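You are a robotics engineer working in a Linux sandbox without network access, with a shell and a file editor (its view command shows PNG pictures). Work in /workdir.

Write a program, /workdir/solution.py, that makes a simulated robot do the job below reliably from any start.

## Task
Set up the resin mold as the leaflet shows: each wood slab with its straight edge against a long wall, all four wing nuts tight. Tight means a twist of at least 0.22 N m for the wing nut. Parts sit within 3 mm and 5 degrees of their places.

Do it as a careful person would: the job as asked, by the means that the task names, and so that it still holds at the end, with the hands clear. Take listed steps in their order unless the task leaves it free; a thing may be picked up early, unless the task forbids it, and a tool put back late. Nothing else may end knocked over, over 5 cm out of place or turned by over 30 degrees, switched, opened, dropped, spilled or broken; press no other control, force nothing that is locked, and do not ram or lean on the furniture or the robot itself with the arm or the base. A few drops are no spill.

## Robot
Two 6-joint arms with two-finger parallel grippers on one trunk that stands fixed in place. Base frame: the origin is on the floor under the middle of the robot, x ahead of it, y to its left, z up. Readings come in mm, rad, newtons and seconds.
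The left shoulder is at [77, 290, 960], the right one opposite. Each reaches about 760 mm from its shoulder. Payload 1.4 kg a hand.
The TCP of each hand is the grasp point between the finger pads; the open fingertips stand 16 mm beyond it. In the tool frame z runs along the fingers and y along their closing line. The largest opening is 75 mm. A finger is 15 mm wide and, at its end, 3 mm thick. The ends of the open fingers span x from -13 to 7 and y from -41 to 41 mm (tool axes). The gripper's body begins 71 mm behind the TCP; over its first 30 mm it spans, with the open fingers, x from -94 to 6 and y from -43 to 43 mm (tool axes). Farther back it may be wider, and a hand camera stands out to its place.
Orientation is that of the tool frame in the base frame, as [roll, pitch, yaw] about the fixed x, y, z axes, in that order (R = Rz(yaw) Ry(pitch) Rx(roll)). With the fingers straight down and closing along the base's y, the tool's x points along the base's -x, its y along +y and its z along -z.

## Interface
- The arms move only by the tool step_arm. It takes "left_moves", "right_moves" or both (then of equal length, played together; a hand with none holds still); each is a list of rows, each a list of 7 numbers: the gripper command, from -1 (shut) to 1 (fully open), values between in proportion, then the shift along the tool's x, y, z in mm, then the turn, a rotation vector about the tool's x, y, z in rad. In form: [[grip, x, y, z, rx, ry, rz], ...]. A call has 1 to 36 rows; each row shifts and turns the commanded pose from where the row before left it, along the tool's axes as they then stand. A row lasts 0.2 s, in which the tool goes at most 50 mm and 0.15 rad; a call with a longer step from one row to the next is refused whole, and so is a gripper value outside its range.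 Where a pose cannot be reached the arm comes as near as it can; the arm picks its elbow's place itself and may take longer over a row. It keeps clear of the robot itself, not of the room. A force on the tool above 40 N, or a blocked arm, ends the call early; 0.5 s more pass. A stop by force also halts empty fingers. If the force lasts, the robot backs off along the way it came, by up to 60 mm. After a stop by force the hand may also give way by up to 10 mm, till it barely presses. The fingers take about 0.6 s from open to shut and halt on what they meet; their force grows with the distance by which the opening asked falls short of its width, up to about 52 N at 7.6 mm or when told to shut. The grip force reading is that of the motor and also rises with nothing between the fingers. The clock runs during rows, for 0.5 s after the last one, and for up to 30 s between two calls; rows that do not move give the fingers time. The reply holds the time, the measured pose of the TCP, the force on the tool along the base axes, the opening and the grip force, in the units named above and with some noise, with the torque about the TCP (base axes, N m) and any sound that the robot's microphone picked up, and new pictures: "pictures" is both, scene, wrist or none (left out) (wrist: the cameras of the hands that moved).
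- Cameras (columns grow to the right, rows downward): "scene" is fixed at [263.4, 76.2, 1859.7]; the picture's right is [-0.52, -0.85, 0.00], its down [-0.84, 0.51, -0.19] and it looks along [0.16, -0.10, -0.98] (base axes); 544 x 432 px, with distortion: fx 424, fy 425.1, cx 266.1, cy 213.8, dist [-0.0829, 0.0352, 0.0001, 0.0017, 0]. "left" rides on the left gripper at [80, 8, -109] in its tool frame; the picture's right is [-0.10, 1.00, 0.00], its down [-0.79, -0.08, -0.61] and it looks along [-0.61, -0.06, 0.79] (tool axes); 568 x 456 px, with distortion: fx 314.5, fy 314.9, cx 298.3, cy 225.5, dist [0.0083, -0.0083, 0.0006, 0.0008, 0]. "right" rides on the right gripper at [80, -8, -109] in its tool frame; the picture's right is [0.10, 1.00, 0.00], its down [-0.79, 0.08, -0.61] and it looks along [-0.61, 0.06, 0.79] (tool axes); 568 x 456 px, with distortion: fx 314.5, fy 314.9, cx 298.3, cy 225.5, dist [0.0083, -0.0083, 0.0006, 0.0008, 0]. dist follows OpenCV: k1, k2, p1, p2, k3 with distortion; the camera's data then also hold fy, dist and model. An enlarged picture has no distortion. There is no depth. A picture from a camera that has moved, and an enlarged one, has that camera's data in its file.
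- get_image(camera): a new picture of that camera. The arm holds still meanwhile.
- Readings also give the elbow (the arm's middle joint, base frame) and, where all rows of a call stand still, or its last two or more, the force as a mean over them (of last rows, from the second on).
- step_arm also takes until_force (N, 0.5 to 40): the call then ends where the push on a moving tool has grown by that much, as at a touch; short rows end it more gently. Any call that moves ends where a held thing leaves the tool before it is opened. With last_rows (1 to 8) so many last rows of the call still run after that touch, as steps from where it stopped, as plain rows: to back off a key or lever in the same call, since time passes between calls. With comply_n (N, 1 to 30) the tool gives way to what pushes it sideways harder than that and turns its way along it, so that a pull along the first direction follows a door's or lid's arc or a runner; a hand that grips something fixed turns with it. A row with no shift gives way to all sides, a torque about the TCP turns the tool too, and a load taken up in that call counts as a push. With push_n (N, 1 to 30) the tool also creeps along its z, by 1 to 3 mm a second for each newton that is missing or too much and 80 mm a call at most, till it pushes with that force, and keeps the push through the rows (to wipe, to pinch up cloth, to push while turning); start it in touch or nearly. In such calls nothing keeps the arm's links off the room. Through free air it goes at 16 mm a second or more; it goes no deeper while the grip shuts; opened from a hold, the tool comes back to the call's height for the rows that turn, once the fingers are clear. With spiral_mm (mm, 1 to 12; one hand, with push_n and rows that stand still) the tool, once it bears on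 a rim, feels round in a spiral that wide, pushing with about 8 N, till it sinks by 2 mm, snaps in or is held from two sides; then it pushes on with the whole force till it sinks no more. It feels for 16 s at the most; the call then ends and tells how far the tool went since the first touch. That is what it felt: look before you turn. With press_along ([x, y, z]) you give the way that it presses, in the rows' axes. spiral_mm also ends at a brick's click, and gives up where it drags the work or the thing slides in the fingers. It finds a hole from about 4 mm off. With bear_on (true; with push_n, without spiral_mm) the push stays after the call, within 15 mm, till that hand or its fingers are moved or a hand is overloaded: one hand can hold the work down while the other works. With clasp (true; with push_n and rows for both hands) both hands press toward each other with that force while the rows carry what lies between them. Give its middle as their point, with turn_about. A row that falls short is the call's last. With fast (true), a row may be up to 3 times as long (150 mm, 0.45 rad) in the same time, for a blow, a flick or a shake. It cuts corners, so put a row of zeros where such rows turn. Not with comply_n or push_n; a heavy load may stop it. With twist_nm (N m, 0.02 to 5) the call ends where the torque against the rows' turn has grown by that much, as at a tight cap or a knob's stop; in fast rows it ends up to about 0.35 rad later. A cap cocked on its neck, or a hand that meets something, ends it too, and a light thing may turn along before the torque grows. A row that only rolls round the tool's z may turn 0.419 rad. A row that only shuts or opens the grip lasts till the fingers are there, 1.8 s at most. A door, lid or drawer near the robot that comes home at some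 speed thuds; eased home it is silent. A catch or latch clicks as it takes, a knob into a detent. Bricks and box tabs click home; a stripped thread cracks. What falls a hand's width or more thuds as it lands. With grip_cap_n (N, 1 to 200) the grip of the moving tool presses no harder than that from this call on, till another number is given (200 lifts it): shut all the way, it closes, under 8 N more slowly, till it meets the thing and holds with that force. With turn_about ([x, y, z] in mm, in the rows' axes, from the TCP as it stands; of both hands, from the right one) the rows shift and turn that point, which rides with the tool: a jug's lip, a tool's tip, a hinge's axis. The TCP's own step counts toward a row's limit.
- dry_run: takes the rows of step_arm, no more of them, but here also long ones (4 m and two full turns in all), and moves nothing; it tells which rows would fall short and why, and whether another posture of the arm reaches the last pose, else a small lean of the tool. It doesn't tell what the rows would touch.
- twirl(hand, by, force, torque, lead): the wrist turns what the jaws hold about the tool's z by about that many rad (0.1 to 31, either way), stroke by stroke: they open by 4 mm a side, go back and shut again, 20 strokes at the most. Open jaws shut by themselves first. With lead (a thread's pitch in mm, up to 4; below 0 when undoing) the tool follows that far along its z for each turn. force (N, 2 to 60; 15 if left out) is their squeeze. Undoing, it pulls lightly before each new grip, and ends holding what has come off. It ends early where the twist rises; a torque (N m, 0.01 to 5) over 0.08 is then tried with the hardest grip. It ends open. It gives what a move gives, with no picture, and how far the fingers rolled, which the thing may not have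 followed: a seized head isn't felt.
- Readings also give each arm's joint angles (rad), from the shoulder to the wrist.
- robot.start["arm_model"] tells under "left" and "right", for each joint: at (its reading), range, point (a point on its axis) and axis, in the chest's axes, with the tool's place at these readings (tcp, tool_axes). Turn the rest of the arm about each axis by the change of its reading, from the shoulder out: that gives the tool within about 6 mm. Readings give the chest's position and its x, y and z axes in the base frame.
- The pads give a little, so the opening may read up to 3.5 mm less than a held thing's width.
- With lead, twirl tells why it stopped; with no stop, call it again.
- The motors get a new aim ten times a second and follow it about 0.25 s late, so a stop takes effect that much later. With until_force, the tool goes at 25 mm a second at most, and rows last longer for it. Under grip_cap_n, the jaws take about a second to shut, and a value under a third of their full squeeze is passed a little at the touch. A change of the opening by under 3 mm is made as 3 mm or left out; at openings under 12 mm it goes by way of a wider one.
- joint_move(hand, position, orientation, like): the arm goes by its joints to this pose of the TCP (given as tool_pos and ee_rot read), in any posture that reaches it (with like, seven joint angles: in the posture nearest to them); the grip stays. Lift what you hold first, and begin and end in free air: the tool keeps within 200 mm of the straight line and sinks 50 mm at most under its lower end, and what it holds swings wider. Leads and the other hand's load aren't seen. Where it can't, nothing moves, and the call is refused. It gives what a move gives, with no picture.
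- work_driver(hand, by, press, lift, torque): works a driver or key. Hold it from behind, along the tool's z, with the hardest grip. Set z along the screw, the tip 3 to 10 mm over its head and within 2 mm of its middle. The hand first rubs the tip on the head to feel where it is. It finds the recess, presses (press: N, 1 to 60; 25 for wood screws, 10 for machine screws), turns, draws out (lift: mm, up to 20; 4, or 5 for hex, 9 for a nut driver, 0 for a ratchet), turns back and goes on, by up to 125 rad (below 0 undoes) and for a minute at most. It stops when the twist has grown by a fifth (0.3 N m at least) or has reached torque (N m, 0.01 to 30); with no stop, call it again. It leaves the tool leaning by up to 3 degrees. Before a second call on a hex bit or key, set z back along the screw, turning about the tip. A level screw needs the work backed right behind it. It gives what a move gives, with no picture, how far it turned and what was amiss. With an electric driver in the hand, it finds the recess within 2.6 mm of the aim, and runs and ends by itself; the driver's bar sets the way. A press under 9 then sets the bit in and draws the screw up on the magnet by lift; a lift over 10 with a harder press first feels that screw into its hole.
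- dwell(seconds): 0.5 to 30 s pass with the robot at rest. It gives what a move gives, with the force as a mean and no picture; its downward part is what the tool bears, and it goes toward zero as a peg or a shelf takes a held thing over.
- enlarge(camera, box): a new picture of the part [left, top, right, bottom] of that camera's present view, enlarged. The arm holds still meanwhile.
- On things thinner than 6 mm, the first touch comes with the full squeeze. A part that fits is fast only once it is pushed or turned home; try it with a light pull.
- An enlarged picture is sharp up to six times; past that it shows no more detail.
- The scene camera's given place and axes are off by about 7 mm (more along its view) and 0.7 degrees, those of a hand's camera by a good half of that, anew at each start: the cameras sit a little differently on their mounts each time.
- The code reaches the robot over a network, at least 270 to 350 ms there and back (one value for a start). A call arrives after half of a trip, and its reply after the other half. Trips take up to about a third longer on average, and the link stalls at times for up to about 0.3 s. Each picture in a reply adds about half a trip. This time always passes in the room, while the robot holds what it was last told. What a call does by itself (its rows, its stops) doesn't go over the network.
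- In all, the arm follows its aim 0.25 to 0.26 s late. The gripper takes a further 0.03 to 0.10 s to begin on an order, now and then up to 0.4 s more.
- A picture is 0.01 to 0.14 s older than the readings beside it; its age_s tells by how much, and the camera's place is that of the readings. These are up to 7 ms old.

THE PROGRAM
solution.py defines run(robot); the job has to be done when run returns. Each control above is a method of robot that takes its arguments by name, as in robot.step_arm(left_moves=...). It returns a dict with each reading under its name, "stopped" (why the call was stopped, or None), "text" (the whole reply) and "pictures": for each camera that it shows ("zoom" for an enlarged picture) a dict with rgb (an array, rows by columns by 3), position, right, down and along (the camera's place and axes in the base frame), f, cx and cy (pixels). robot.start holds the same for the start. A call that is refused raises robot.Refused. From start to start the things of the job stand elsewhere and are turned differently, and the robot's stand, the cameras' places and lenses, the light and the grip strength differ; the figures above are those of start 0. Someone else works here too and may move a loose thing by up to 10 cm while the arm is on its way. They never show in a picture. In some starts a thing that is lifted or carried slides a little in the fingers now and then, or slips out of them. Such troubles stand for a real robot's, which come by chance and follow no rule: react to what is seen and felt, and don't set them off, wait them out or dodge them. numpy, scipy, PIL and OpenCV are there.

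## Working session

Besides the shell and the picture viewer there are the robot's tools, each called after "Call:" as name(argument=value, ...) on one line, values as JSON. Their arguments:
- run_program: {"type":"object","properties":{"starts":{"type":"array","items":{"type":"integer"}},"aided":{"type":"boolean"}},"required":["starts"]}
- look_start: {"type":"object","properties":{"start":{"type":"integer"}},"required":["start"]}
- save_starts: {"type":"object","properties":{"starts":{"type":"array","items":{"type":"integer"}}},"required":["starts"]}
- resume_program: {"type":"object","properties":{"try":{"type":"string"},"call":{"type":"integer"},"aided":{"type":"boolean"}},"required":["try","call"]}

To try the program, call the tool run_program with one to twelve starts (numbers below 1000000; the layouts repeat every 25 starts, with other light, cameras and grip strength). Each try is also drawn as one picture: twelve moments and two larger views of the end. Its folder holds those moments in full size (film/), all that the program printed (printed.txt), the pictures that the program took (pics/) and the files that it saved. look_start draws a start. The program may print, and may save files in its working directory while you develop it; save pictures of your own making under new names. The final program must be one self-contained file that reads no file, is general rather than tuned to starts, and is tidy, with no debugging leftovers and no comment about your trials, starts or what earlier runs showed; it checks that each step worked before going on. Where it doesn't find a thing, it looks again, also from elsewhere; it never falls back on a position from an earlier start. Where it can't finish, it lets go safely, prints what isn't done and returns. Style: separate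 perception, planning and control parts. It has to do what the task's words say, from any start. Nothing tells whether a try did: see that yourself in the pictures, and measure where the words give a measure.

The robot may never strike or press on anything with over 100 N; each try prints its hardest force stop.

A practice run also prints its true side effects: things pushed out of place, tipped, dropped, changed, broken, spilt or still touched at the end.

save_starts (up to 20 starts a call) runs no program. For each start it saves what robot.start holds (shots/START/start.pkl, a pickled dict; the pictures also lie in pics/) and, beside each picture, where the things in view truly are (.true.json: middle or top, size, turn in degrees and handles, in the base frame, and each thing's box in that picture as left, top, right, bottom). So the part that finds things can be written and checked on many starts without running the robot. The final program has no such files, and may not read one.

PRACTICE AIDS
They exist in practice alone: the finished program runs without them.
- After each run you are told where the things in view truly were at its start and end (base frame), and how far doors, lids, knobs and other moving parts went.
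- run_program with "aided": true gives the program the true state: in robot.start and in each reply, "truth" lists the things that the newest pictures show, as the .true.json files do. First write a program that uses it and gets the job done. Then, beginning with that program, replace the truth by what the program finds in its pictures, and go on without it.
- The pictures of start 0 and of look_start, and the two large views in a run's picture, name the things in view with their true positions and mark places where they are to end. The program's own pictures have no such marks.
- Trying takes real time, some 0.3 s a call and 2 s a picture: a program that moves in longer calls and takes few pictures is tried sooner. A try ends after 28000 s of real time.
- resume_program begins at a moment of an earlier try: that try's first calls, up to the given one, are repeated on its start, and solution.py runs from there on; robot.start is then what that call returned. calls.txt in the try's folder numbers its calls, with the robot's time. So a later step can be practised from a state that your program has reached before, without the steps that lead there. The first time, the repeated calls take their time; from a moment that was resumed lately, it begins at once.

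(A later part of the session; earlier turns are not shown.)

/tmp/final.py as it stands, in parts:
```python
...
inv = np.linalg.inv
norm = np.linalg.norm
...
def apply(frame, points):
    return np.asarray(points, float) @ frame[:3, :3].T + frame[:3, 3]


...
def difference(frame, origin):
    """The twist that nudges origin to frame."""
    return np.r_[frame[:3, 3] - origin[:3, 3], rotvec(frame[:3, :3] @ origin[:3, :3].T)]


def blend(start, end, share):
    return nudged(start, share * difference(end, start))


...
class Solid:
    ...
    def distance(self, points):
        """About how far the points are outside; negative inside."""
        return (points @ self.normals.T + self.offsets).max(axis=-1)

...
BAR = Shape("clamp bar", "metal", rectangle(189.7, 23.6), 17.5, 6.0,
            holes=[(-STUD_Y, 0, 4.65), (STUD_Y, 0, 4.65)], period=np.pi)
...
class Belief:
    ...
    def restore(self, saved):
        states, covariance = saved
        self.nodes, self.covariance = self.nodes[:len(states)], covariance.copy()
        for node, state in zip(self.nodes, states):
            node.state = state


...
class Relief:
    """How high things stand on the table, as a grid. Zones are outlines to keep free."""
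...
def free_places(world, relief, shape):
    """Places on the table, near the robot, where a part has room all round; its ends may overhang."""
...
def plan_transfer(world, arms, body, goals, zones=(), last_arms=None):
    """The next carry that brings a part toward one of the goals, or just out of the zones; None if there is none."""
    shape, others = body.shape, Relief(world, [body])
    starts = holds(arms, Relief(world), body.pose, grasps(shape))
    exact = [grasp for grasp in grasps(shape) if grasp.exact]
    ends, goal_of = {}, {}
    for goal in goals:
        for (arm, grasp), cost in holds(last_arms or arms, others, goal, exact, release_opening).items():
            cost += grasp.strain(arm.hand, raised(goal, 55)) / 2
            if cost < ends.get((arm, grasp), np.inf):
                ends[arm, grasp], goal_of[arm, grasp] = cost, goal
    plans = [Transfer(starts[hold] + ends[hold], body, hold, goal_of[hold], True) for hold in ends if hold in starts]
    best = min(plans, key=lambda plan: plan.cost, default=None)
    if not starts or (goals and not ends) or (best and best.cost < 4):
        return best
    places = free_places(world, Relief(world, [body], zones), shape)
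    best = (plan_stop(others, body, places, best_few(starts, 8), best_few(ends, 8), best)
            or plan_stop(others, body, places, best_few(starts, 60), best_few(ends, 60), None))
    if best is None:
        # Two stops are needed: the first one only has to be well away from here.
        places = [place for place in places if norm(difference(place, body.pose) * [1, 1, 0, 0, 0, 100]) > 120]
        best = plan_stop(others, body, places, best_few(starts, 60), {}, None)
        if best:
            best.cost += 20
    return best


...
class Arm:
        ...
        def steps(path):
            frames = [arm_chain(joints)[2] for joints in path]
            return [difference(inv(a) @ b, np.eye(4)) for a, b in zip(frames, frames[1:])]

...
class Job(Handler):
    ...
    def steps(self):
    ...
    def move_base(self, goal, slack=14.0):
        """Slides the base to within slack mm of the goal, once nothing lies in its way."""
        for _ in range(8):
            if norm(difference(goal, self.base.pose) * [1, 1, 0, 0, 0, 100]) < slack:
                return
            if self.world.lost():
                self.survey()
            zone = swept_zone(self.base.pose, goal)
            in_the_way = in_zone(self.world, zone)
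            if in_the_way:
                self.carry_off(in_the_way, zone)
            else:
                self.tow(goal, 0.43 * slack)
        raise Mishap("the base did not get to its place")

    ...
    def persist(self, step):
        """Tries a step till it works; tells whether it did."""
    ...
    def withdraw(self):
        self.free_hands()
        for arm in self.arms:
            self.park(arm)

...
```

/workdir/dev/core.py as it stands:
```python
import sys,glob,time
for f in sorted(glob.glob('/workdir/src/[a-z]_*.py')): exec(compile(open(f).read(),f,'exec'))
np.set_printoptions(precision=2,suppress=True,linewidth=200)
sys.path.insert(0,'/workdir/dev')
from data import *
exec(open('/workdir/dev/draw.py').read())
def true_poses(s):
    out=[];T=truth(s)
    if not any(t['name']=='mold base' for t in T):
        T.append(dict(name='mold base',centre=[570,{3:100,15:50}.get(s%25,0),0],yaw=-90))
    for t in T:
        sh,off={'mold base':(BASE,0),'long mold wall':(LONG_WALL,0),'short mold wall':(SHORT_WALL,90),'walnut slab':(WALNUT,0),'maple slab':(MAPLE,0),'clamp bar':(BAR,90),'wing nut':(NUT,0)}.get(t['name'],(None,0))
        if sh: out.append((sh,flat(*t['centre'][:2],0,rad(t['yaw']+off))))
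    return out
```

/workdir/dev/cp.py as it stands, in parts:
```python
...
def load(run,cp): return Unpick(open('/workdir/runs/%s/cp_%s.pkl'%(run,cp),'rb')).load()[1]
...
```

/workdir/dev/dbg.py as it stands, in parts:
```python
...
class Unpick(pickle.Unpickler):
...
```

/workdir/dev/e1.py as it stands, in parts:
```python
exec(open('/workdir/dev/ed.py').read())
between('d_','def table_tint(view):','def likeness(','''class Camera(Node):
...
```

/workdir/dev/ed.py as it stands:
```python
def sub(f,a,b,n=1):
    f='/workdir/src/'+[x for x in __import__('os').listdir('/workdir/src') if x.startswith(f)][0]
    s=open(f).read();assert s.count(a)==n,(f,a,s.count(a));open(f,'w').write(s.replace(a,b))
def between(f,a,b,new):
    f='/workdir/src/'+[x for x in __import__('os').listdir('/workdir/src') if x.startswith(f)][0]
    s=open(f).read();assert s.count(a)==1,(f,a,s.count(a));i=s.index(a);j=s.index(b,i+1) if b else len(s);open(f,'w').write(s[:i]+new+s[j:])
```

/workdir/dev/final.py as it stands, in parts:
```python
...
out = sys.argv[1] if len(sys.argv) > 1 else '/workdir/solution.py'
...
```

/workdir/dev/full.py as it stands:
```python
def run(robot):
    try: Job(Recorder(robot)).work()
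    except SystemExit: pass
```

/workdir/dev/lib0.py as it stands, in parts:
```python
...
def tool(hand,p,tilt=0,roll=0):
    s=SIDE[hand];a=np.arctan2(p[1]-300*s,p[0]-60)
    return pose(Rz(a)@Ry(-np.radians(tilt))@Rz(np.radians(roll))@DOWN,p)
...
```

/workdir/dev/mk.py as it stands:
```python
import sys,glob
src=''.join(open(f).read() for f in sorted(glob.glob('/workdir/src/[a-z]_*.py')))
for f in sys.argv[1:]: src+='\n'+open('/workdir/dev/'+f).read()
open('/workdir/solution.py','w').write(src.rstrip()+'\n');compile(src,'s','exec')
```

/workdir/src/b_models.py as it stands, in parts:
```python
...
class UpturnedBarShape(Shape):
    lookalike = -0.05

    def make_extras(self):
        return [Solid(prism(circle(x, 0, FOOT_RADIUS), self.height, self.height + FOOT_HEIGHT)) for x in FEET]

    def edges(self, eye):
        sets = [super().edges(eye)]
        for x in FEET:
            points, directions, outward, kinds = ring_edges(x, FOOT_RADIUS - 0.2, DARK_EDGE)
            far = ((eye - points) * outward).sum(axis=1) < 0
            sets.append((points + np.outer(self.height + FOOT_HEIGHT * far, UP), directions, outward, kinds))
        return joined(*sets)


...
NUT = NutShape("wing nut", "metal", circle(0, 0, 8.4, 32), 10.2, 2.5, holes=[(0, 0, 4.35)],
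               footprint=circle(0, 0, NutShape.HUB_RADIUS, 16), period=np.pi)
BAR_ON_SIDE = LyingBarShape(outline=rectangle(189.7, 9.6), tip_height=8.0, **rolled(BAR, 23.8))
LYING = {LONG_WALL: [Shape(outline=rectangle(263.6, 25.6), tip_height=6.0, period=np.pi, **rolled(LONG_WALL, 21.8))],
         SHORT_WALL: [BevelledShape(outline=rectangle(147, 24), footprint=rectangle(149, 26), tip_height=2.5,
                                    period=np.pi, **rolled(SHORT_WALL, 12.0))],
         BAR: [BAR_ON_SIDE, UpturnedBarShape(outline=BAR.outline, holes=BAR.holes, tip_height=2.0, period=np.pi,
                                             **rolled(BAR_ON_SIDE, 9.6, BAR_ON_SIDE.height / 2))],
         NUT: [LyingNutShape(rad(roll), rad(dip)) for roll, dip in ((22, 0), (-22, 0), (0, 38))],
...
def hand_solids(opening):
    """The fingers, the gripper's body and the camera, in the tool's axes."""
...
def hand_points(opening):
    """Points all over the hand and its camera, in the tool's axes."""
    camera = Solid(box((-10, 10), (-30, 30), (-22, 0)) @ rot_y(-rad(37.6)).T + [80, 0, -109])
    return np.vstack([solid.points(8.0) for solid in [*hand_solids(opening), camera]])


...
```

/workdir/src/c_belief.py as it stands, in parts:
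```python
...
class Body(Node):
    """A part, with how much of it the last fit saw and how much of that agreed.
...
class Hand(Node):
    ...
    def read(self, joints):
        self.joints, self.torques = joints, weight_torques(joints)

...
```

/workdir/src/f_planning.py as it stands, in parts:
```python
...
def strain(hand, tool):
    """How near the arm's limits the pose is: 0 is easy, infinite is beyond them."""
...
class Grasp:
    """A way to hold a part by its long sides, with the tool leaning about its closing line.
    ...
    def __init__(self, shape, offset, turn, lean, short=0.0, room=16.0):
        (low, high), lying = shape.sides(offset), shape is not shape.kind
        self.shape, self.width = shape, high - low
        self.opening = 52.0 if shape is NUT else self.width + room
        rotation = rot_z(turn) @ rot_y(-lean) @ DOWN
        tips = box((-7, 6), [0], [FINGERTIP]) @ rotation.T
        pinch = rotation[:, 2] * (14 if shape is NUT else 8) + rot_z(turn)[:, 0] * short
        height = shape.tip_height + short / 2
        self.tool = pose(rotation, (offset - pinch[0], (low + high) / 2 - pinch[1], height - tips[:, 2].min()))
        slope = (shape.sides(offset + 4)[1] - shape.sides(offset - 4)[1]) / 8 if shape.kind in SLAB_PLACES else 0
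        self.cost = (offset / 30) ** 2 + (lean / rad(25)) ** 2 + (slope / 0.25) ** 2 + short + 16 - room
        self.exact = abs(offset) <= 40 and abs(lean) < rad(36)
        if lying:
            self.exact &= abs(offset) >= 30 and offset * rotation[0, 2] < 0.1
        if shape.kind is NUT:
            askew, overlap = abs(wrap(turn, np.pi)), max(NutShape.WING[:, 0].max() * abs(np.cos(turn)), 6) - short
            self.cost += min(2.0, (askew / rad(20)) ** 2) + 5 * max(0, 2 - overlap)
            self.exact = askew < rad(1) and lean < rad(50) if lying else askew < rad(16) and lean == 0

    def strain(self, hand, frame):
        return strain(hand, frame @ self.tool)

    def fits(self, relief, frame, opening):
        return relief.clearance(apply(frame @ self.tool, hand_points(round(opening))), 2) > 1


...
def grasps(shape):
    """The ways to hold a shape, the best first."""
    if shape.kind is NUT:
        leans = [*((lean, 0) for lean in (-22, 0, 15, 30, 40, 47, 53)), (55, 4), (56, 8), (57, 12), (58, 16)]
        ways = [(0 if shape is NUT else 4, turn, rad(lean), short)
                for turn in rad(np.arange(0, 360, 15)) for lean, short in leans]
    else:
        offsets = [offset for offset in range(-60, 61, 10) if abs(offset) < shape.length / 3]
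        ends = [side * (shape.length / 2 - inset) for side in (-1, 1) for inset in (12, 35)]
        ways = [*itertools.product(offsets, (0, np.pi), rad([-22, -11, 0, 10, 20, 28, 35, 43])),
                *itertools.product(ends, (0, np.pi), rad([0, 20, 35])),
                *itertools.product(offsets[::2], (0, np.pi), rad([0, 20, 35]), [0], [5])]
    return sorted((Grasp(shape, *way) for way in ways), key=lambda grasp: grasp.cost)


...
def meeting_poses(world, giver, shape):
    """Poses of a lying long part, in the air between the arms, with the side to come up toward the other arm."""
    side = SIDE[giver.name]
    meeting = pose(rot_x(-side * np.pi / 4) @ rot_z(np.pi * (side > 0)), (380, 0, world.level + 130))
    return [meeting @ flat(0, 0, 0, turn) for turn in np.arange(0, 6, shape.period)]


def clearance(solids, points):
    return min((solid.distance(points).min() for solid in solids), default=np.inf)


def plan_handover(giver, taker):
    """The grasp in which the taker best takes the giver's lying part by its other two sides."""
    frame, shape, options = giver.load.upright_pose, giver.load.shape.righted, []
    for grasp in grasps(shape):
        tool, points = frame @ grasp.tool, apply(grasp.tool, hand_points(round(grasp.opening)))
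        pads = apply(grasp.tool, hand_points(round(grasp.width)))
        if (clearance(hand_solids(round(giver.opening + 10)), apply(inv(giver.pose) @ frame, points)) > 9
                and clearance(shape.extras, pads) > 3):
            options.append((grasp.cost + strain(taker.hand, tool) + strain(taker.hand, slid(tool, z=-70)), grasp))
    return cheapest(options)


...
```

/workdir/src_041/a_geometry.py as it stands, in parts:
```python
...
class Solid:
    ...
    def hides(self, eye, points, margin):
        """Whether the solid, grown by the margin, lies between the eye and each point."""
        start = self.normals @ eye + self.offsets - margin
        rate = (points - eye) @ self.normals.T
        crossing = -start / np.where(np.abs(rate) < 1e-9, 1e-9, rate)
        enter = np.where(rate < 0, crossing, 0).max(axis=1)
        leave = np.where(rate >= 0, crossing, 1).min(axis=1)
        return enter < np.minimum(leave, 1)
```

```bash
cd /workdir; cat > /tmp/e3.py <<'E'
exec(open('/workdir/dev/ed.py').read())
sub('f_','''def clearance(solids, points):
    return min((solid.distance(points).min() for solid in solids), default=np.inf)


''','')
sub('a_','''        return enter < np.minimum(leave, 1)
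''','''        return enter < np.minimum(leave, 1)


def clearance(solids, points):
    return min((solid.distance(points).min() for solid in solids), default=np.inf)
''')
sub('f_','self.exact &= abs(offset) >= 30 and','self.exact &= abs(offset) >= 20 and')
sub('f_','''            self.exact &= abs(offset) >= 20 and offset * rotation[0, 2] < 0.1
''','''            self.exact &= abs(offset) >= 20 and offset * rotation[0, 2] < 0.1
            self.cost += abs(offset) < 30  # it leaves the other hand less room
''')
sub('f_','''    return sorted((Grasp(shape, *way) for way in ways), key=lambda grasp: grasp.cost)
''','''    options = sorted((Grasp(shape, *way) for way in ways), key=lambda grasp: grasp.cost)
    return [grasp for grasp in options if shape is not BAR_ON_SIDE or grasp.misses_feet()]
''')
sub('f_','''    def fits(self, relief, frame, opening):
''','''    def misses_feet(self):
        openings = (round(self.width), round(self.opening))
        return all(clearance(self.shape.extras, apply(self.tool, hand_points(opening))) > 4 for opening in openings)

    def fits(self, relief, frame, opening):
''')
sub('f_','''        pads = apply(grasp.tool, hand_points(round(grasp.width)))
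        if (clearance(hand_solids(round(giver.opening + 10)), apply(inv(giver.pose) @ frame, points)) > 9
                and clearance(shape.extras, pads) > 3):
''','''        if clearance(hand_solids(round(giver.opening + 10)), apply(inv(giver.pose) @ frame, points)) > 9:
''')
sub('b_','    lookalike = -0.05\n','    lookalike = -0.12\n')
E
python /tmp/e3.py; cat > /tmp/t2.py <<'E'
exec(open('/workdir/dev/cp.py').read())
import types
H=Unpick(open('/tmp/cp_loop.pkl','rb')).load()[1];W=H.world
for kind,L in LYING.items():
  if kind is NUT: continue
  for sh in L:
    for gi in (0,1):
      arm,tk=H.arms[gi],H.arms[1-gi];out=[]
      for goal in meeting_poses(W,arm,sh)[:1]:
        for g in grasps(sh):
          if g.exact and g.strain(arm.hand,goal)<3:
            b=Body(sh,None,goal);gv=types.SimpleNamespace(load=b,pose=goal@g.tool,opening=g.width)
            t=plan_handover(gv,tk);out.append('%d>%s'%(g.tool[0,3],'NONE' if t is None else '%d'%t.tool[0,3]))
      print(sh.name,sh.__class__.__name__[:8],gi,' '.join(out))
E
python /tmp/t2.py
```

```text
long wall Shape 0 -30>22 30>-41 31>-21 -31>21 -20>32 20>-51 21>-31 -21>22 32>-11 -32>21 -40>21 40>-31 41>-11 -41>11 22>-21 -22>22 33>-10 42>-10 -42>11 23>-20 34>-10 43>0 24>-11 44>0 -20>32 20>-51 -40>21 40>-31 22>-21 42>-10 24>-11 44>0
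long wall Shape 1 -30>41 30>-22 -31>21 31>-21 -20>51 20>-32 -21>31 21>-22 -32>11 32>-21 -40>31 40>-21 -41>11 41>-11 -22>21 22>-22 -33>10 -42>10 -23>20 -34>10 -43>0 -24>11 -44>0 -20>51 20>-32 -40>31 40>-21 -22>21 -42>10 -24>11 -44>0
short wall Bevelled 0 -30>22 30>-31 31>-20 -31>21 -20>32 20>-41 21>-30 -21>22 32>-10 -39>21 39>-21 -32>21 -40>21 40>-21 41>-10 -41>11 22>-20 -22>22 33>-10 42>0 42>0 -42>11 23>-11 34>-10 43>0 24>-11 44>0 44>0 -20>32 20>-41 -40>21 40>-21 22>-20 42>0 24>-11 44>0
short wall Bevelled 1 -30>31 30>-22 -31>20 31>-21 -20>41 20>-32 -21>30 21>-22 -32>10 -39>21 39>-21 32>-21 -40>21 40>-21 -41>10 41>-11 -22>20 22>-22 -33>10 -42>0 -42>0 -23>11 -34>10 -43>0 -24>11 -44>0 -44>0 -20>41 20>-32 -40>21 40>-21 -22>20 -42>0 -24>11 -44>0
clamp bar LyingBar 0 30>-40 31>-20 -20>22 20>-50 21>-30 -21>22 32>-10 22>-20 33>-10 23>-20 34>-10 24>-11 -20>22 20>-50 22>-20 24>-11
clamp bar LyingBar 1 -30>40 -31>20 -20>50 20>-22 -21>30 21>-22 -32>10 -22>20 -33>10 -23>20 -34>10 -24>11 -20>50 20>-22 -22>20 -24>11
clamp bar Upturned 0 -30>31 30>-82 31>-28 -31>30 -20>31 20>-82 21>-28 -21>31 32>-10 -32>30 -40>30 40>-28 41>-10 -41>30 22>-28 -22>31 33>-10 42>0 -42>30 23>-28 34>0 43>0 24>-10 44>0 -20>31 20>-82 -40>30 40>-28 22>-28 42>0 24>-10 44>0
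clamp bar Upturned 1 -30>82 30>-31 -31>28 31>-30 -20>82 20>-31 -21>28 21>-31 -32>10 32>-30 -40>28 40>-30 -41>10 41>-30 -22>28 22>-31 -33>10 -42>0 -23>28 -34>0 -43>0 -24>10 -44>0 -20>82 20>-31 -40>28 40>-30 -22>28 -42>0 -24>10 -44>0
walnut slab Edgewise 0 -30>-31 30>-75 31>50 -31>-31 -20>-41 20>-63 21>60 -21>-31 32>21 -32>-31 -40>-31 40>-77 41>41 -41>-30 22>31 -22>-31 33>20 42>20 -42>-30 23>21 34>10 43>10 24>20 44>10 -20>-41 20>-63 -40>-31 40>-77 22>31 42>20 24>20 44>10
walnut slab Edgewise 1 -30>-61 30>32 -31>-31 31>12 -20>63 20>33 -21>-41 21>22 -32>-30 -40>-51 40>22 -41>-30 41>21 -22>-30 22>22 -33>-30 -42>-30 -23>-30 -34>-30 -43>-1 -24>-30 -44>0 -20>63 20>33 -40>-51 40>22 -22>-30 -42>-30 -24>-30 -44>0
walnut slab Upturned 0 -30>32 -31>32 30>-51 -20>33 31>-30 -21>32 -32>32 40>-41 -40>32 41>-30 32>-30 -41>32 -22>32 42>-30 20>55 33>-30 -42>31 21>-31 43>-30 22>-30 34>-30 44>-30 23>-30 24>-30 -20>33 40>-41 -40>32 42>-30 20>55 22>-30 44>-30 24>-30
walnut slab Upturned 1 -30>-52 -31>31 30>-32 -20>-55 -21>41 31>-31 -32>30 40>-31 -40>61 41>-31 -22>30 -41>30 32>-31 -33>30 -42>30 20>-32 -23>30 21>-32 -34>30 -43>0 22>-32 -24>30 -44>0 -20>-55 40>-31 -40>61 -22>30 -42>30 20>-32 -24>30 -44>0
maple slab Edgewise 0 -30>-22 30>51 31>31 -31>-21 -20>-32 20>-55 21>50 -21>-22 32>20 -32>-21 -40>-12 40>50 41>21 -41>-11 22>30 -22>-12 33>11 42>10 -42>-11 23>21 34>10 43>1 24>20 44>0 -20>-32 20>-55 -40>-12 40>50 22>30 42>10 24>20 44>0
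maple slab Edgewise 1 -30>62 30>13 -31>-41 31>12 -20>63 20>23 -21>-60 21>22 -32>-21 -40>77 40>12 -41>-31 41>11 -22>-31 22>12 -33>-11 -42>-11 -23>-21 -34>-10 -43>-10 -24>-20 -44>0 -20>63 20>23 -40>77 40>12 -22>-31 -42>-11 -24>-20 -44>0
maple slab Upturned 0 30>-73 31>-31 20>55 21>-31 32>-30 40>-61 41>-30 22>-30 33>-30 42>-30 -30>32 23>-30 -20>32 -31>31 -21>32 34>-30 43>-30 -40>31 -32>31 24>-30 -41>31 -22>32 44>-30 -42>31 20>55 40>-61 22>-30 42>-30 -20>32 -40>31 24>-30 44>-30
maple slab Upturned 1 30>-32 31>-32 20>-33 21>-32 32>-31 40>-32 41>-31 22>-32 -30>61 -31>30 -20>-55 -21>31 -32>30 -40>31 -22>30 -41>30 -33>30 -42>30 -23>30 -34>30 -43>0 -24>30 -44>0 20>-33 40>-32 -20>-55 -40>31 -22>30 -42>30 -24>30 -44>0
```

```bash
cd /workdir; cat > /tmp/e4.py <<'E'
exec(open('/workdir/dev/ed.py').read())
sub('f_','if shape is not BAR_ON_SIDE or grasp.misses_feet()]','if shape.kind is not BAR or grasp.misses_feet()]')
sub('f_','''    places = free_places(world, Relief(world, [body], zones), shape)
    best = (plan_stop''','''    places = [place for place in free_places(world, Relief(world, [body], zones), shape) if apart(place, body.pose) > 20]
    best = (plan_stop''')
sub('f_','''if norm(difference(place, body.pose) * [1, 1, 0, 0, 0, 100]) > 120]''','''if apart(place, body.pose) > 120]''')
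sub('i_','''norm(difference(goal, self.base.pose) * [1, 1, 0, 0, 0, 100]) < slack''','''apart(goal, self.base.pose) < slack''')
sub('a_','''def blend(''','''def apart(frame, other):
    """How far apart two places on a level face are; a turn counts by the way of a point 100 mm out."""
    return norm(difference(frame, other) * [1, 1, 0, 0, 0, 100])


def blend(''')
sub('f_','''    places = [place for place in free_places(world, Relief(world, [body], zones), shape) if apart(place, body.pose) > 20]
''','''    places = free_places(world, Relief(world, [body], zones), shape)
    places = [place for place in places if apart(place, body.pose) > 20]
''')
E
python /tmp/e4.py; python dev/final.py /tmp/final.py; grep -n "checkpoint\|^387\|^376" runs/045_start131/log.txt | head -5 | cut -c1-100
cp /tmp/cp_loop.pkl runs/045_start131/cp_loop.pkl
cat > dev/_res.py <<'E'
def run(robot):
    H=restore(robot,'/workdir/runs/045_start131/cp_loop.pkl');W=H.world
    H.persist(list(H.steps())[10][1]);H.withdraw()
E
python dev/mk.py dbg.py _res.py
```

```text
unused run
unused local edges _eye
unused top set()
undefined set()
2699 lines
206:376    look r 851 0.97 
207:376 plan clamp bar right False 3.3 [ 405.7 -114.1] [ 406. -190.]
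216:387    look r 381 0.95 
217:387 plan clamp bar right False 3.0 [ 409.  -190.1] [ 406. -190.]
```

Call:
resume_program(try="045_start131", call=387)

```text
start 131: the program ran to its end; ended at 1113 s after 44 calls; force stops 0; side effects: none; picture: runs/046_start131/film.png
truly, at the start (base frame, mm): long mold wall middle [527.0, 261.0, 753.0], turned -1.0 degrees; short mold wall middle [391.0, 107.0, 753.0], turned -174.0 degrees; walnut slab middle [522.0, -150.0, 749.0], turned -10.0 degrees; clamp bar middle [592.0, 370.0, 749.0], turned -89.0 degrees; long mold wall middle [550.0, 303.0, 753.0], turned -1.0 degrees; short mold wall middle [374.0, -79.0, 753.0], turned -1.0 degrees; maple slab middle [530.0, -250.0, 749.0], turned 0.0 degrees; clamp bar middle [558.0, 471.0, 749.0], turned -73.0 degrees; wing nut middle [466.0, -378.0, 750.0], turned -70.0 degrees; wing nut middle [407.0, -344.0, 750.0], turned 148.0 degrees; wing nut middle [590.0, -316.0, 750.0], turned 22.0 degrees; wing nut middle [636.0, -413.0, 750.0], turned -176.0 degrees; mold base middle [570.0, 50.0, 772.0], turned -90.0 degrees
truly, at the end (base frame, mm): long mold wall middle [342.0, 49.0, 768.0], turned -89.0 degrees; short mold wall middle [420.0, 167.0, 768.0], turned -88.0 degrees; walnut slab middle [377.0, 48.0, 764.0], turned -89.0 degrees; clamp bar middle [424.0, -10.0, 782.0], turned -89.0 degrees; long mold wall middle [505.0, 53.0, 768.0], turned 91.0 degrees; short mold wall middle [426.0, -66.0, 768.0], turned -88.0 degrees; maple slab middle [471.0, 51.0, 764.0], turned 91.0 degrees; clamp bar middle [422.0, 111.0, 782.0], turned -89.0 degrees; wing nut middle [466.0, -378.0, 750.0], turned -70.0 degrees; wing nut middle [407.0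, -344.0, 750.0], turned 148.0 degrees; wing nut middle [590.0, -316.0, 750.0], turned 22.0 degrees; wing nut middle [636.0, -413.0, 750.0], turned -176.0 degrees
```

```bash
cd /workdir; grep -E "MISHAP|plan|found|MISSING|meet|mounted|ALERT" runs/046_start131/log.txt | cut -c1-120; python dev/mk.py dbg.py full.py; rm -rf src_041; cp -r src src_047
```

```text
387 plan clamp bar right True 1.6 [ 409.  -190.1] [380.   0.]
398   meet [ 1.  -1.1  1.5 -0.1 -0.3  0.1] -22.7
414    found clamp bar True 1.00 [ 406.3 -138.4    0.    -0.    -0.     0.4] False
414 plan clamp bar right True 0.2 [ 406.3 -138.4] [427.2 -10.1]
427   mounted clamp bar [-0.1 -0.5  0.   0.   0.   0. ] 181.6 1.0
```

Call:
run_program(starts=[136,137,138,139,140,141,142,143,144,145,146,147])

```text
start 136: the program ran to its end; ended at 1426 s after 507 calls; force stops 0; side effects: none; picture: runs/047_start136/film.png
truly, at the start (base frame, mm): long mold wall middle [559.0, 241.0, 753.0], turned -10.0 degrees; short mold wall middle [425.0, 108.0, 753.0], turned 4.0 degrees; walnut slab middle [550.0, -138.0, 749.0], turned -3.0 degrees; clamp bar middle [454.0, 372.0, 749.0], turned -92.0 degrees; long mold wall middle [514.0, 309.0, 753.0], turned -1.0 degrees; short mold wall middle [407.0, -58.0, 753.0], turned -172.0 degrees; maple slab middle [578.0, -241.0, 749.0], turned 8.0 degrees; clamp bar middle [627.0, 439.0, 749.0], turned 163.0 degrees; wing nut middle [425.0, -253.0, 750.0], turned -31.0 degrees; wing nut middle [523.0, -315.0, 750.0], turned 175.0 degrees; wing nut middle [593.0, -317.0, 750.0], turned 158.0 degrees; wing nut middle [759.0, -297.0, 750.0], turned -77.0 degrees; mold base middle [570.0, 50.0, 772.0], turned -90.0 degrees
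truly, at the end (base frame, mm): long mold wall middle [649.0, 45.0, 768.0], turned 87.0 degrees; short mold wall middle [574.0, 165.0, 768.0], turned 87.0 degrees; walnut slab middle [521.0, 51.0, 764.0], turned -93.0 degrees; clamp bar middle [571.0, 110.0, 782.0], turned -93.0 degrees; long mold wall middle [486.0, 53.0, 768.0], turned -93.0 degrees; short mold wall middle [561.0, -67.0, 768.0], turned 87.0 degrees; maple slab middle [614.0, 45.0, 764.0], turned 87.0 degrees; clamp bar middle [565.0, -10.0, 782.0], turned 87.0 degrees; wing nut middle [490.0, 114.0, 801.0], turned 57.0 degrees; wing nut middle [484.0, -6.0, 801.0], turned -140.0 degrees; wing nut middle [652.0, 105.0, 801.0], turned -119.0 degrees; wing nut middle [645.0, -14.0, 801.0], turned -137.0 degrees

start 137: the program ran to its end; ended at 1430 s after 475 calls; force stops 0; side effects: none; picture: runs/047_start137/film.png
truly, at the start (base frame, mm): long mold wall middle [560.0, 338.0, 753.0], turned -2.0 degrees; short mold wall middle [378.0, 234.0, 753.0], turned -154.0 degrees; walnut slab middle [554.0, -55.0, 749.0], turned -5.0 degrees; clamp bar middle [574.0, 505.0, 749.0], turned 87.0 degrees; long mold wall middle [531.0, 404.0, 753.0], turned -172.0 degrees; short mold wall middle [385.0, 47.0, 753.0], turned 6.0 degrees; maple slab middle [500.0, -156.0, 749.0], turned 3.0 degrees; clamp bar middle [554.0, 592.0, 749.0], turned 108.0 degrees; wing nut middle [412.0, -330.0, 750.0], turned -178.0 degrees; wing nut middle [473.0, -235.0, 750.0], turned -64.0 degrees; wing nut middle [672.0, -317.0, 750.0], turned 65.0 degrees; wing nut middle [776.0, -189.0, 750.0], turned -18.0 degrees; mold base middle [570.0, 150.0, 772.0], turned -90.0 degrees
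truly, at the end (base frame, mm): long mold wall middle [479.0, 160.0, 768.0], turned -95.0 degrees; short mold wall middle [569.0, 268.0, 768.0], turned -95.0 degrees; walnut slab middle [514.0, 155.0, 764.0], turned -95.0 degrees; clamp bar middle [565.0, 213.0, 782.0], turned 85.0 degrees; long mold wall middle [641.0, 145.0, 768.0], turned 85.0 degrees; short mold wall middle [549.0, 37.0, 768.0], turned -95.0 degrees; maple slab middle [606.0, 149.0, 764.0], turned 85.0 degrees; clamp bar middle [554.0, 94.0, 782.0], turned 85.0 degrees; wing nut middle [474.0, 101.0, 801.0], turned -147.0 degrees; wing nut middle [485.0, 220.0, 801.0], turned -123.0 degrees; wing nut middle [646.0, 206.0, 801.0], turned -125.0 degrees; wing nut middle [635.0, 86.0, 801.0], turned 26.0 degrees

start 138: the program ran to its end; ended at 1274 s after 444 calls; force stops 0; side effects: none; picture: runs/047_start138/film.png
truly, at the start (base frame, mm): long mold wall middle [498.0, 396.0, 753.0], turned -5.0 degrees; short mold wall middle [372.0, 280.0, 753.0], turned 7.0 degrees; walnut slab middle [527.0, -14.0, 749.0], turned -1.0 degrees; clamp bar middle [407.0, 540.0, 749.0], turned 91.0 degrees; long mold wall middle [533.0, 471.0, 753.0], turned 3.0 degrees; short mold wall middle [382.0, 54.0, 753.0], turned 4.0 degrees; maple slab middle [544.0, -100.0, 749.0], turned 4.0 degrees; clamp bar middle [468.0, 600.0, 749.0], turned 79.0 degrees; wing nut middle [358.0, -194.0, 750.0], turned 20.0 degrees; wing nut middle [508.0, -201.0, 750.0], turned 116.0 degrees; wing nut middle [494.0, -291.0, 750.0], turned -34.0 degrees; wing nut middle [570.0, -256.0, 750.0], turned -116.0 degrees; mold base middle [520.0, 200.0, 772.0], turned -90.0 degrees
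truly, at the end (base frame, mm): long mold wall middle [426.0, 206.0, 768.0], turned -93.0 degrees; short mold wall middle [501.0, 85.0, 768.0], turned -93.0 degrees; walnut slab middle [461.0, 203.0, 764.0], turned -93.0 degrees; clamp bar middle [512.0, 261.0, 782.0], turned 87.0 degrees; long mold wall middle [589.0, 197.0, 768.0], turned 87.0 degrees; short mold wall middle [512.0, 318.0, 768.0], turned 87.0 degrees; maple slab middle [554.0, 199.0, 764.0], turned 87.0 degrees; clamp bar middle [505.0, 140.0, 782.0], turned 87.0 degrees; wing nut middle [430.0, 265.0, 801.0], turned 38.0 degrees; wing nut middle [424.0, 145.0, 801.0], turned 19.0 degrees; wing nut middle [592.0, 257.0, 801.0], turned 47.0 degrees; wing nut middle [586.0, 137.0, 801.0], turned -152.0 degrees

start 139: the program ran to its end; ended at 1490 s after 519 calls; force stops 0; side effects: none; picture: runs/047_start139/film.png
truly, at the start (base frame, mm): long mold wall middle [550.0, 189.0, 753.0], turned -4.0 degrees; short mold wall middle [358.0, 82.0, 753.0], turned -175.0 degrees; walnut slab middle [537.0, -209.0, 749.0], turned -4.0 degrees; clamp bar middle [596.0, 336.0, 749.0], turned -89.0 degrees; long mold wall middle [562.0, 255.0, 753.0], turned -172.0 degrees; short mold wall middle [402.0, -79.0, 753.0], turned 153.0 degrees; maple slab middle [524.0, -295.0, 749.0], turned 3.0 degrees; clamp bar middle [556.0, 407.0, 749.0], turned 98.0 degrees; wing nut middle [451.0, -400.0, 750.0], turned 132.0 degrees; wing nut middle [524.0, -378.0, 750.0], turned -15.0 degrees; wing nut middle [616.0, -407.0, 750.0], turned -79.0 degrees; wing nut middle [767.0, -304.0, 750.0], turned 125.0 degrees
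truly, at the end (base frame, mm): long mold wall middle [476.0, 16.0, 768.0], turned -94.0 degrees; short mold wall middle [564.0, 126.0, 768.0], turned -94.0 degrees; walnut slab middle [511.0, 12.0, 764.0], turned -94.0 degrees; clamp bar middle [561.0, 72.0, 782.0], turned -94.0 degrees; long mold wall middle [639.0, 5.0, 768.0], turned 86.0 degrees; short mold wall middle [550.0, -105.0, 768.0], turned 86.0 degrees; maple slab middle [604.0, 6.0, 764.0], turned 86.0 degrees; clamp bar middle [553.0, -49.0, 782.0], turned 86.0 degrees; wing nut middle [480.0, 76.0, 801.0], turned -123.0 degrees; wing nut middle [473.0, -43.0, 801.0], turned 34.0 degrees; wing nut middle [642.0, 66.0, 801.0], turned -125.0 degrees; wing nut middle [634.0, -54.0, 801.0], turned 37.0 degrees

start 140: the program ran to its end; ended at 1408 s after 474 calls; force stops 0; side effects: none; picture: runs/047_start140/film.png
truly, at the start (base frame, mm): long mold wall middle [555.0, 245.0, 753.0], turned -1.0 degrees; short mold wall middle [379.0, 129.0, 753.0], turned 151.0 degrees; walnut slab middle [562.0, -168.0, 749.0], turned -2.0 degrees; clamp bar middle [526.0, 381.0, 749.0], turned 83.0 degrees; long mold wall middle [550.0, 308.0, 753.0], turned 0.0 degrees; short mold wall middle [371.0, -89.0, 753.0], turned -164.0 degrees; maple slab middle [552.0, -251.0, 749.0], turned 1.0 degrees; clamp bar middle [664.0, 495.0, 749.0], turned -102.0 degrees; wing nut middle [381.0, -411.0, 750.0], turned -91.0 degrees; wing nut middle [404.0, -331.0, 750.0], turned -75.0 degrees; wing nut middle [545.0, -332.0, 750.0], turned 171.0 degrees; wing nut middle [565.0, -439.0, 750.0], turned -55.0 degrees; mold base middle [570.0, 50.0, 772.0], turned -90.0 degrees
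truly, at the end (base frame, mm): long mold wall middle [472.0, 63.0, 768.0], turned -93.0 degrees; short mold wall middle [558.0, 175.0, 768.0], turned 88.0 degrees; walnut slab middle [508.0, 60.0, 764.0], turned -93.0 degrees; clamp bar middle [557.0, 121.0, 782.0], turned 88.0 degrees; long mold wall middle [636.0, 56.0, 768.0], turned 87.0 degrees; short mold wall middle [548.0, -57.0, 768.0], turned 88.0 degrees; maple slab middle [601.0, 58.0, 764.0], turned 87.0 degrees; clamp bar middle [552.0, 0.0, 782.0], turned -92.0 degrees; wing nut middle [470.0, 4.0, 801.0], turned -142.0 degrees; wing nut middle [476.0, 124.0, 801.0], turned -113.0 degrees; wing nut middle [638.0, 117.0, 801.0], turned -111.0 degrees; wing nut middle [632.0, -3.0, 801.0], turned 53.0 degrees

start 141: the program ran to its end; ended at 1614 s after 544 calls; force stops 0; side effects: none; picture: runs/047_start141/film.png
truly, at the start (base frame, mm): long mold wall middle [554.0, 198.0, 753.0], turned -2.0 degrees; short mold wall middle [374.0, 88.0, 753.0], turned 10.0 degrees; walnut slab middle [536.0, -198.0, 749.0], turned 3.0 degrees; clamp bar middle [556.0, 315.0, 749.0], turned -90.0 degrees; long mold wall middle [526.0, 264.0, 753.0], turned 0.0 degrees; short mold wall middle [400.0, -128.0, 753.0], turned -3.0 degrees; maple slab middle [478.0, -305.0, 749.0], turned -15.0 degrees; clamp bar middle [672.0, 430.0, 749.0], turned -148.0 degrees; wing nut middle [417.0, -479.0, 750.0], turned -152.0 degrees; wing nut middle [521.0, -431.0, 750.0], turned -105.0 degrees; wing nut middle [687.0, -356.0, 750.0], turned 21.0 degrees; wing nut middle [751.0, -314.0, 750.0], turned -135.0 degrees
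truly, at the end (base frame, mm): long mold wall middle [639.0, 4.0, 768.0], turned 85.0 degrees; short mold wall middle [568.0, 126.0, 768.0], turned -94.0 degrees; walnut slab middle [512.0, 12.0, 764.0], turned -95.0 degrees; clamp bar middle [563.0, 71.0, 782.0], turned -95.0 degrees; long mold wall middle [477.0, 17.0, 768.0], turned -95.0 degrees; short mold wall middle [548.0, -105.0, 768.0], turned 86.0 degrees; maple slab middle [605.0, 5.0, 764.0], turned 85.0 degrees; clamp bar middle [553.0, -50.0, 782.0], turned -95.0 degrees; wing nut middle [473.0, -43.0, 801.0], turned -144.0 degrees; wing nut middle [482.0, 77.0, 801.0], turned -117.0 degrees; wing nut middle [634.0, -55.0, 801.0], turned 58.0 degrees; wing nut middle [644.0, 64.0, 801.0], turned 58.0 degrees

start 142: the program ran to its end; ended at 1432 s after 492 calls; force stops 0; side effects: none; picture: runs/047_start142/film.png
truly, at the start (base frame, mm): long mold wall middle [517.0, 205.0, 753.0], turned 4.0 degrees; short mold wall middle [434.0, 28.0, 753.0], turned 5.0 degrees; walnut slab middle [537.0, -196.0, 749.0], turned -1.0 degrees; clamp bar middle [590.0, 336.0, 749.0], turned 105.0 degrees; long mold wall middle [556.0, 256.0, 753.0], turned 1.0 degrees; short mold wall middle [378.0, -89.0, 753.0], turned -10.0 degrees; maple slab middle [493.0, -289.0, 749.0], turned 1.0 degrees; clamp bar middle [466.0, 421.0, 749.0], turned 78.0 degrees; wing nut middle [408.0, -364.0, 750.0], turned -116.0 degrees; wing nut middle [474.0, -394.0, 750.0], turned -178.0 degrees; wing nut middle [596.0, -395.0, 750.0], turned 87.0 degrees; wing nut middle [723.0, -316.0, 750.0], turned 139.0 degrees; mold base middle [570.0, 0.0, 772.0], turned -90.0 degrees
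truly, at the end (base frame, mm): long mold wall middle [481.0, 8.0, 768.0], turned -93.0 degrees; short mold wall middle [568.0, 119.0, 768.0], turned 87.0 degrees; walnut slab middle [516.0, 5.0, 764.0], turned -93.0 degrees; clamp bar middle [559.0, -56.0, 782.0], turned 87.0 degrees; long mold wall middle [644.0, -1.0, 768.0], turned 87.0 degrees; short mold wall middle [556.0, -112.0, 768.0], turned -93.0 degrees; maple slab middle [610.0, 0.0, 764.0], turned 87.0 degrees; clamp bar middle [566.0, 65.0, 782.0], turned 87.0 degrees; wing nut middle [485.0, 69.0, 801.0], turned -113.0 degrees; wing nut middle [479.0, -51.0, 801.0], turned -142.0 degrees; wing nut middle [647.0, 60.0, 801.0], turned 59.0 degrees; wing nut middle [640.0, -60.0, 801.0], turned -136.0 degrees

start 143: the program ran to its end; ended at 1703 s after 578 calls; force stops 0; side effects: none; picture: runs/047_start143/film.png
truly, at the start (base frame, mm): long mold wall middle [515.0, 264.0, 753.0], turned 16.0 degrees; short mold wall middle [403.0, 126.0, 753.0], turned 7.0 degrees; walnut slab middle [559.0, -138.0, 749.0], turned -4.0 degrees; clamp bar middle [504.0, 527.0, 749.0], turned 71.0 degrees; long mold wall middle [534.0, 345.0, 753.0], turned 1.0 degrees; short mold wall middle [399.0, -57.0, 753.0], turned -1.0 degrees; maple slab middle [553.0, -231.0, 749.0], turned 5.0 degrees; clamp bar middle [605.0, 411.0, 749.0], turned -97.0 degrees; wing nut middle [407.0, -313.0, 750.0], turned -80.0 degrees; wing nut middle [492.0, -424.0, 750.0], turned 150.0 degrees; wing nut middle [557.0, -401.0, 750.0], turned -148.0 degrees; wing nut middle [566.0, -335.0, 750.0], turned -63.0 degrees; mold base middle [570.0, 50.0, 772.0], turned -90.0 degrees
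truly, at the end (base frame, mm): long mold wall middle [642.0, 53.0, 768.0], turned 87.0 degrees; short mold wall middle [565.0, 174.0, 768.0], turned 87.0 degrees; walnut slab middle [513.0, 59.0, 764.0], turned -93.0 degrees; clamp bar middle [564.0, 119.0, 782.0], turned 87.0 degrees; long mold wall middle [478.0, 62.0, 768.0], turned -93.0 degrees; short mold wall middle [554.0, -58.0, 768.0], turned 87.0 degrees; maple slab middle [607.0, 54.0, 764.0], turned 87.0 degrees; clamp bar middle [556.0, -2.0, 782.0], turned -93.0 degrees; wing nut middle [482.0, 123.0, 801.0], turned -121.0 degrees; wing nut middle [476.0, 3.0, 801.0], turned -142.0 degrees; wing nut middle [644.0, 114.0, 801.0], turned -121.0 degrees; wing nut middle [638.0, -6.0, 801.0], turned 41.0 degrees

start 144: the program ran to its end; ended at 1328 s after 463 calls; force stops 0; side effects: none; picture: runs/047_start144/film.png
truly, at the start (base frame, mm): long mold wall middle [524.0, 210.0, 753.0], turned -2.0 degrees; short mold wall middle [362.0, 83.0, 753.0], turned 3.0 degrees; walnut slab middle [472.0, -211.0, 749.0], turned 0.0 degrees; clamp bar middle [515.0, 325.0, 749.0], turned -93.0 degrees; long mold wall middle [555.0, 266.0, 753.0], turned 3.0 degrees; short mold wall middle [392.0, -96.0, 753.0], turned 5.0 degrees; maple slab middle [596.0, -311.0, 749.0], turned -2.0 degrees; clamp bar middle [690.0, 446.0, 749.0], turned -36.0 degrees; wing nut middle [502.0, -479.0, 750.0], turned -162.0 degrees; wing nut middle [563.0, -395.0, 750.0], turned 35.0 degrees; wing nut middle [712.0, -373.0, 750.0], turned 12.0 degrees; wing nut middle [642.0, -403.0, 750.0], turned -150.0 degrees; mold base middle [570.0, 0.0, 772.0], turned -90.0 degrees
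truly, at the end (base frame, mm): long mold wall middle [643.0, 5.0, 768.0], turned 93.0 degrees; short mold wall middle [555.0, 116.0, 768.0], turned -87.0 degrees; walnut slab middle [516.0, -4.0, 764.0], turned -87.0 degrees; clamp bar middle [558.0, 61.0, 782.0], turned -87.0 degrees; long mold wall middle [480.0, -3.0, 768.0], turned -87.0 degrees; short mold wall middle [567.0, -115.0, 768.0], turned -87.0 degrees; maple slab middle [609.0, 3.0, 764.0], turned 93.0 degrees; clamp bar middle [565.0, -60.0, 782.0], turned -87.0 degrees; wing nut middle [477.0, 56.0, 801.0], turned -108.0 degrees; wing nut middle [484.0, -64.0, 801.0], turned 26.0 degrees; wing nut middle [646.0, -55.0, 801.0], turned 52.0 degrees; wing nut middle [639.0, 65.0, 801.0], turned -115.0 degrees

start 145: the program ran to its end; ended at 1390 s after 473 calls; force stops 0; side effects: none; picture: runs/047_start145/film.png
truly, at the start (base frame, mm): long mold wall middle [495.0, 244.0, 753.0], turned -5.0 degrees; short mold wall middle [395.0, 125.0, 753.0], turned -15.0 degrees; walnut slab middle [534.0, -153.0, 749.0], turned -2.0 degrees; clamp bar middle [617.0, 468.0, 749.0], turned -90.0 degrees; long mold wall middle [575.0, 340.0, 753.0], turned -10.0 degrees; short mold wall middle [390.0, -40.0, 753.0], turned 7.0 degrees; maple slab middle [583.0, -230.0, 749.0], turned 1.0 degrees; clamp bar middle [561.0, 420.0, 749.0], turned -90.0 degrees; wing nut middle [504.0, -319.0, 750.0], turned -5.0 degrees; wing nut middle [511.0, -440.0, 750.0], turned -33.0 degrees; wing nut middle [676.0, -317.0, 750.0], turned 137.0 degrees; wing nut middle [526.0, -380.0, 750.0], turned 117.0 degrees; mold base middle [570.0, 50.0, 772.0], turned -90.0 degrees
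truly, at the end (base frame, mm): long mold wall middle [485.0, 49.0, 768.0], turned -91.0 degrees; short mold wall middle [569.0, 162.0, 768.0], turned -92.0 degrees; walnut slab middle [521.0, 46.0, 764.0], turned -91.0 degrees; clamp bar middle [566.0, -13.0, 782.0], turned -91.0 degrees; long mold wall middle [649.0, 44.0, 768.0], turned 89.0 degrees; short mold wall middle [563.0, -70.0, 768.0], turned 89.0 degrees; maple slab middle [614.0, 45.0, 764.0], turned 88.0 degrees; clamp bar middle [569.0, 108.0, 782.0], turned -91.0 degrees; wing nut middle [488.0, 109.0, 801.0], turned 58.0 degrees; wing nut middle [650.0, 105.0, 801.0], turned 59.0 degrees; wing nut middle [646.0, -15.0, 801.0], turned -138.0 degrees; wing nut middle [485.0, -11.0, 801.0], turned -145.0 degrees

start 146: the program ran to its end; ended at 1336 s after 455 calls; force stops 0; side effects: none; picture: runs/047_start146/film.png
truly, at the start (base frame, mm): long mold wall middle [441.0, 406.0, 753.0], turned -2.0 degrees; short mold wall middle [274.0, 337.0, 753.0], turned -1.0 degrees; walnut slab middle [383.0, -36.0, 749.0], turned 9.0 degrees; clamp bar middle [368.0, 497.0, 749.0], turned -87.0 degrees; long mold wall middle [455.0, 447.0, 753.0], turned 0.0 degrees; short mold wall middle [311.0, 99.0, 753.0], turned -158.0 degrees; maple slab middle [392.0, -127.0, 749.0], turned -5.0 degrees; clamp bar middle [452.0, 633.0, 749.0], turned 59.0 degrees; wing nut middle [314.0, -275.0, 750.0], turned 5.0 degrees; wing nut middle [373.0, -260.0, 750.0], turned -111.0 degrees; wing nut middle [527.0, -239.0, 750.0], turned 47.0 degrees; wing nut middle [561.0, -84.0, 750.0], turned -103.0 degrees; mold base middle [470.0, 200.0, 772.0], turned -90.0 degrees; mold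 leaflet middle [714.0, 222.0, 873.0], turned -90.0 degrees
truly, at the end (base frame, mm): long mold wall middle [540.0, 195.0, 768.0], turned 87.0 degrees; short mold wall middle [464.0, 316.0, 768.0], turned -93.0 degrees; walnut slab middle [412.0, 201.0, 764.0], turned -93.0 degrees; clamp bar middle [462.0, 259.0, 782.0], turned -93.0 degrees; long mold wall middle [377.0, 205.0, 768.0], turned -93.0 degrees; short mold wall middle [452.0, 84.0, 768.0], turned 87.0 degrees; maple slab middle [505.0, 196.0, 764.0], turned 87.0 degrees; clamp bar middle [454.0, 140.0, 782.0], turned -93.0 degrees; wing nut middle [381.0, 264.0, 801.0], turned 47.0 degrees; wing nut middle [374.0, 144.0, 801.0], turned -158.0 degrees; wing nut middle [542.0, 255.0, 801.0], turned 50.0 degrees; wing nut middle [535.0, 135.0, 801.0], turned -150.0 degrees

start 147: the program ran to its end; ended at 1334 s after 460 calls; force stops 0; side effects: none; picture: runs/047_start147/film.png
truly, at the start (base frame, mm): long mold wall middle [567.0, 195.0, 753.0], turned 0.0 degrees; short mold wall middle [388.0, 139.0, 753.0], turned 1.0 degrees; walnut slab middle [521.0, -207.0, 749.0], turned -1.0 degrees; clamp bar middle [589.0, 340.0, 749.0], turned 77.0 degrees; long mold wall middle [562.0, 261.0, 753.0], turned 0.0 degrees; short mold wall middle [365.0, -91.0, 753.0], turned -5.0 degrees; maple slab middle [477.0, -293.0, 749.0], turned -9.0 degrees; clamp bar middle [452.0, 451.0, 749.0], turned 63.0 degrees; wing nut middle [428.0, -426.0, 750.0], turned -165.0 degrees; wing nut middle [483.0, -383.0, 750.0], turned -91.0 degrees; wing nut middle [597.0, -378.0, 750.0], turned 138.0 degrees; wing nut middle [638.0, -423.0, 750.0], turned -176.0 degrees; mold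 base middle [570.0, 0.0, 772.0], turned -90.0 degrees
truly, at the end (base frame, mm): long mold wall middle [478.0, -3.0, 768.0], turned -87.0 degrees; short mold wall middle [552.0, 117.0, 768.0], turned 93.0 degrees; walnut slab middle [513.0, -2.0, 764.0], turned -87.0 degrees; clamp bar middle [563.0, -59.0, 782.0], turned 93.0 degrees; long mold wall middle [641.0, 7.0, 768.0], turned 93.0 degrees; short mold wall middle [566.0, -114.0, 768.0], turned -87.0 degrees; maple slab middle [606.0, 6.0, 764.0], turned 93.0 degrees; clamp bar middle [556.0, 63.0, 782.0], turned 93.0 degrees; wing nut middle [644.0, -53.0, 801.0], turned -127.0 degrees; wing nut middle [475.0, 57.0, 801.0], turned -93.0 degrees; wing nut middle [482.0, -63.0, 801.0], turned 54.0 degrees; wing nut middle [637.0, 66.0, 801.0], turned -113.0 degrees
```

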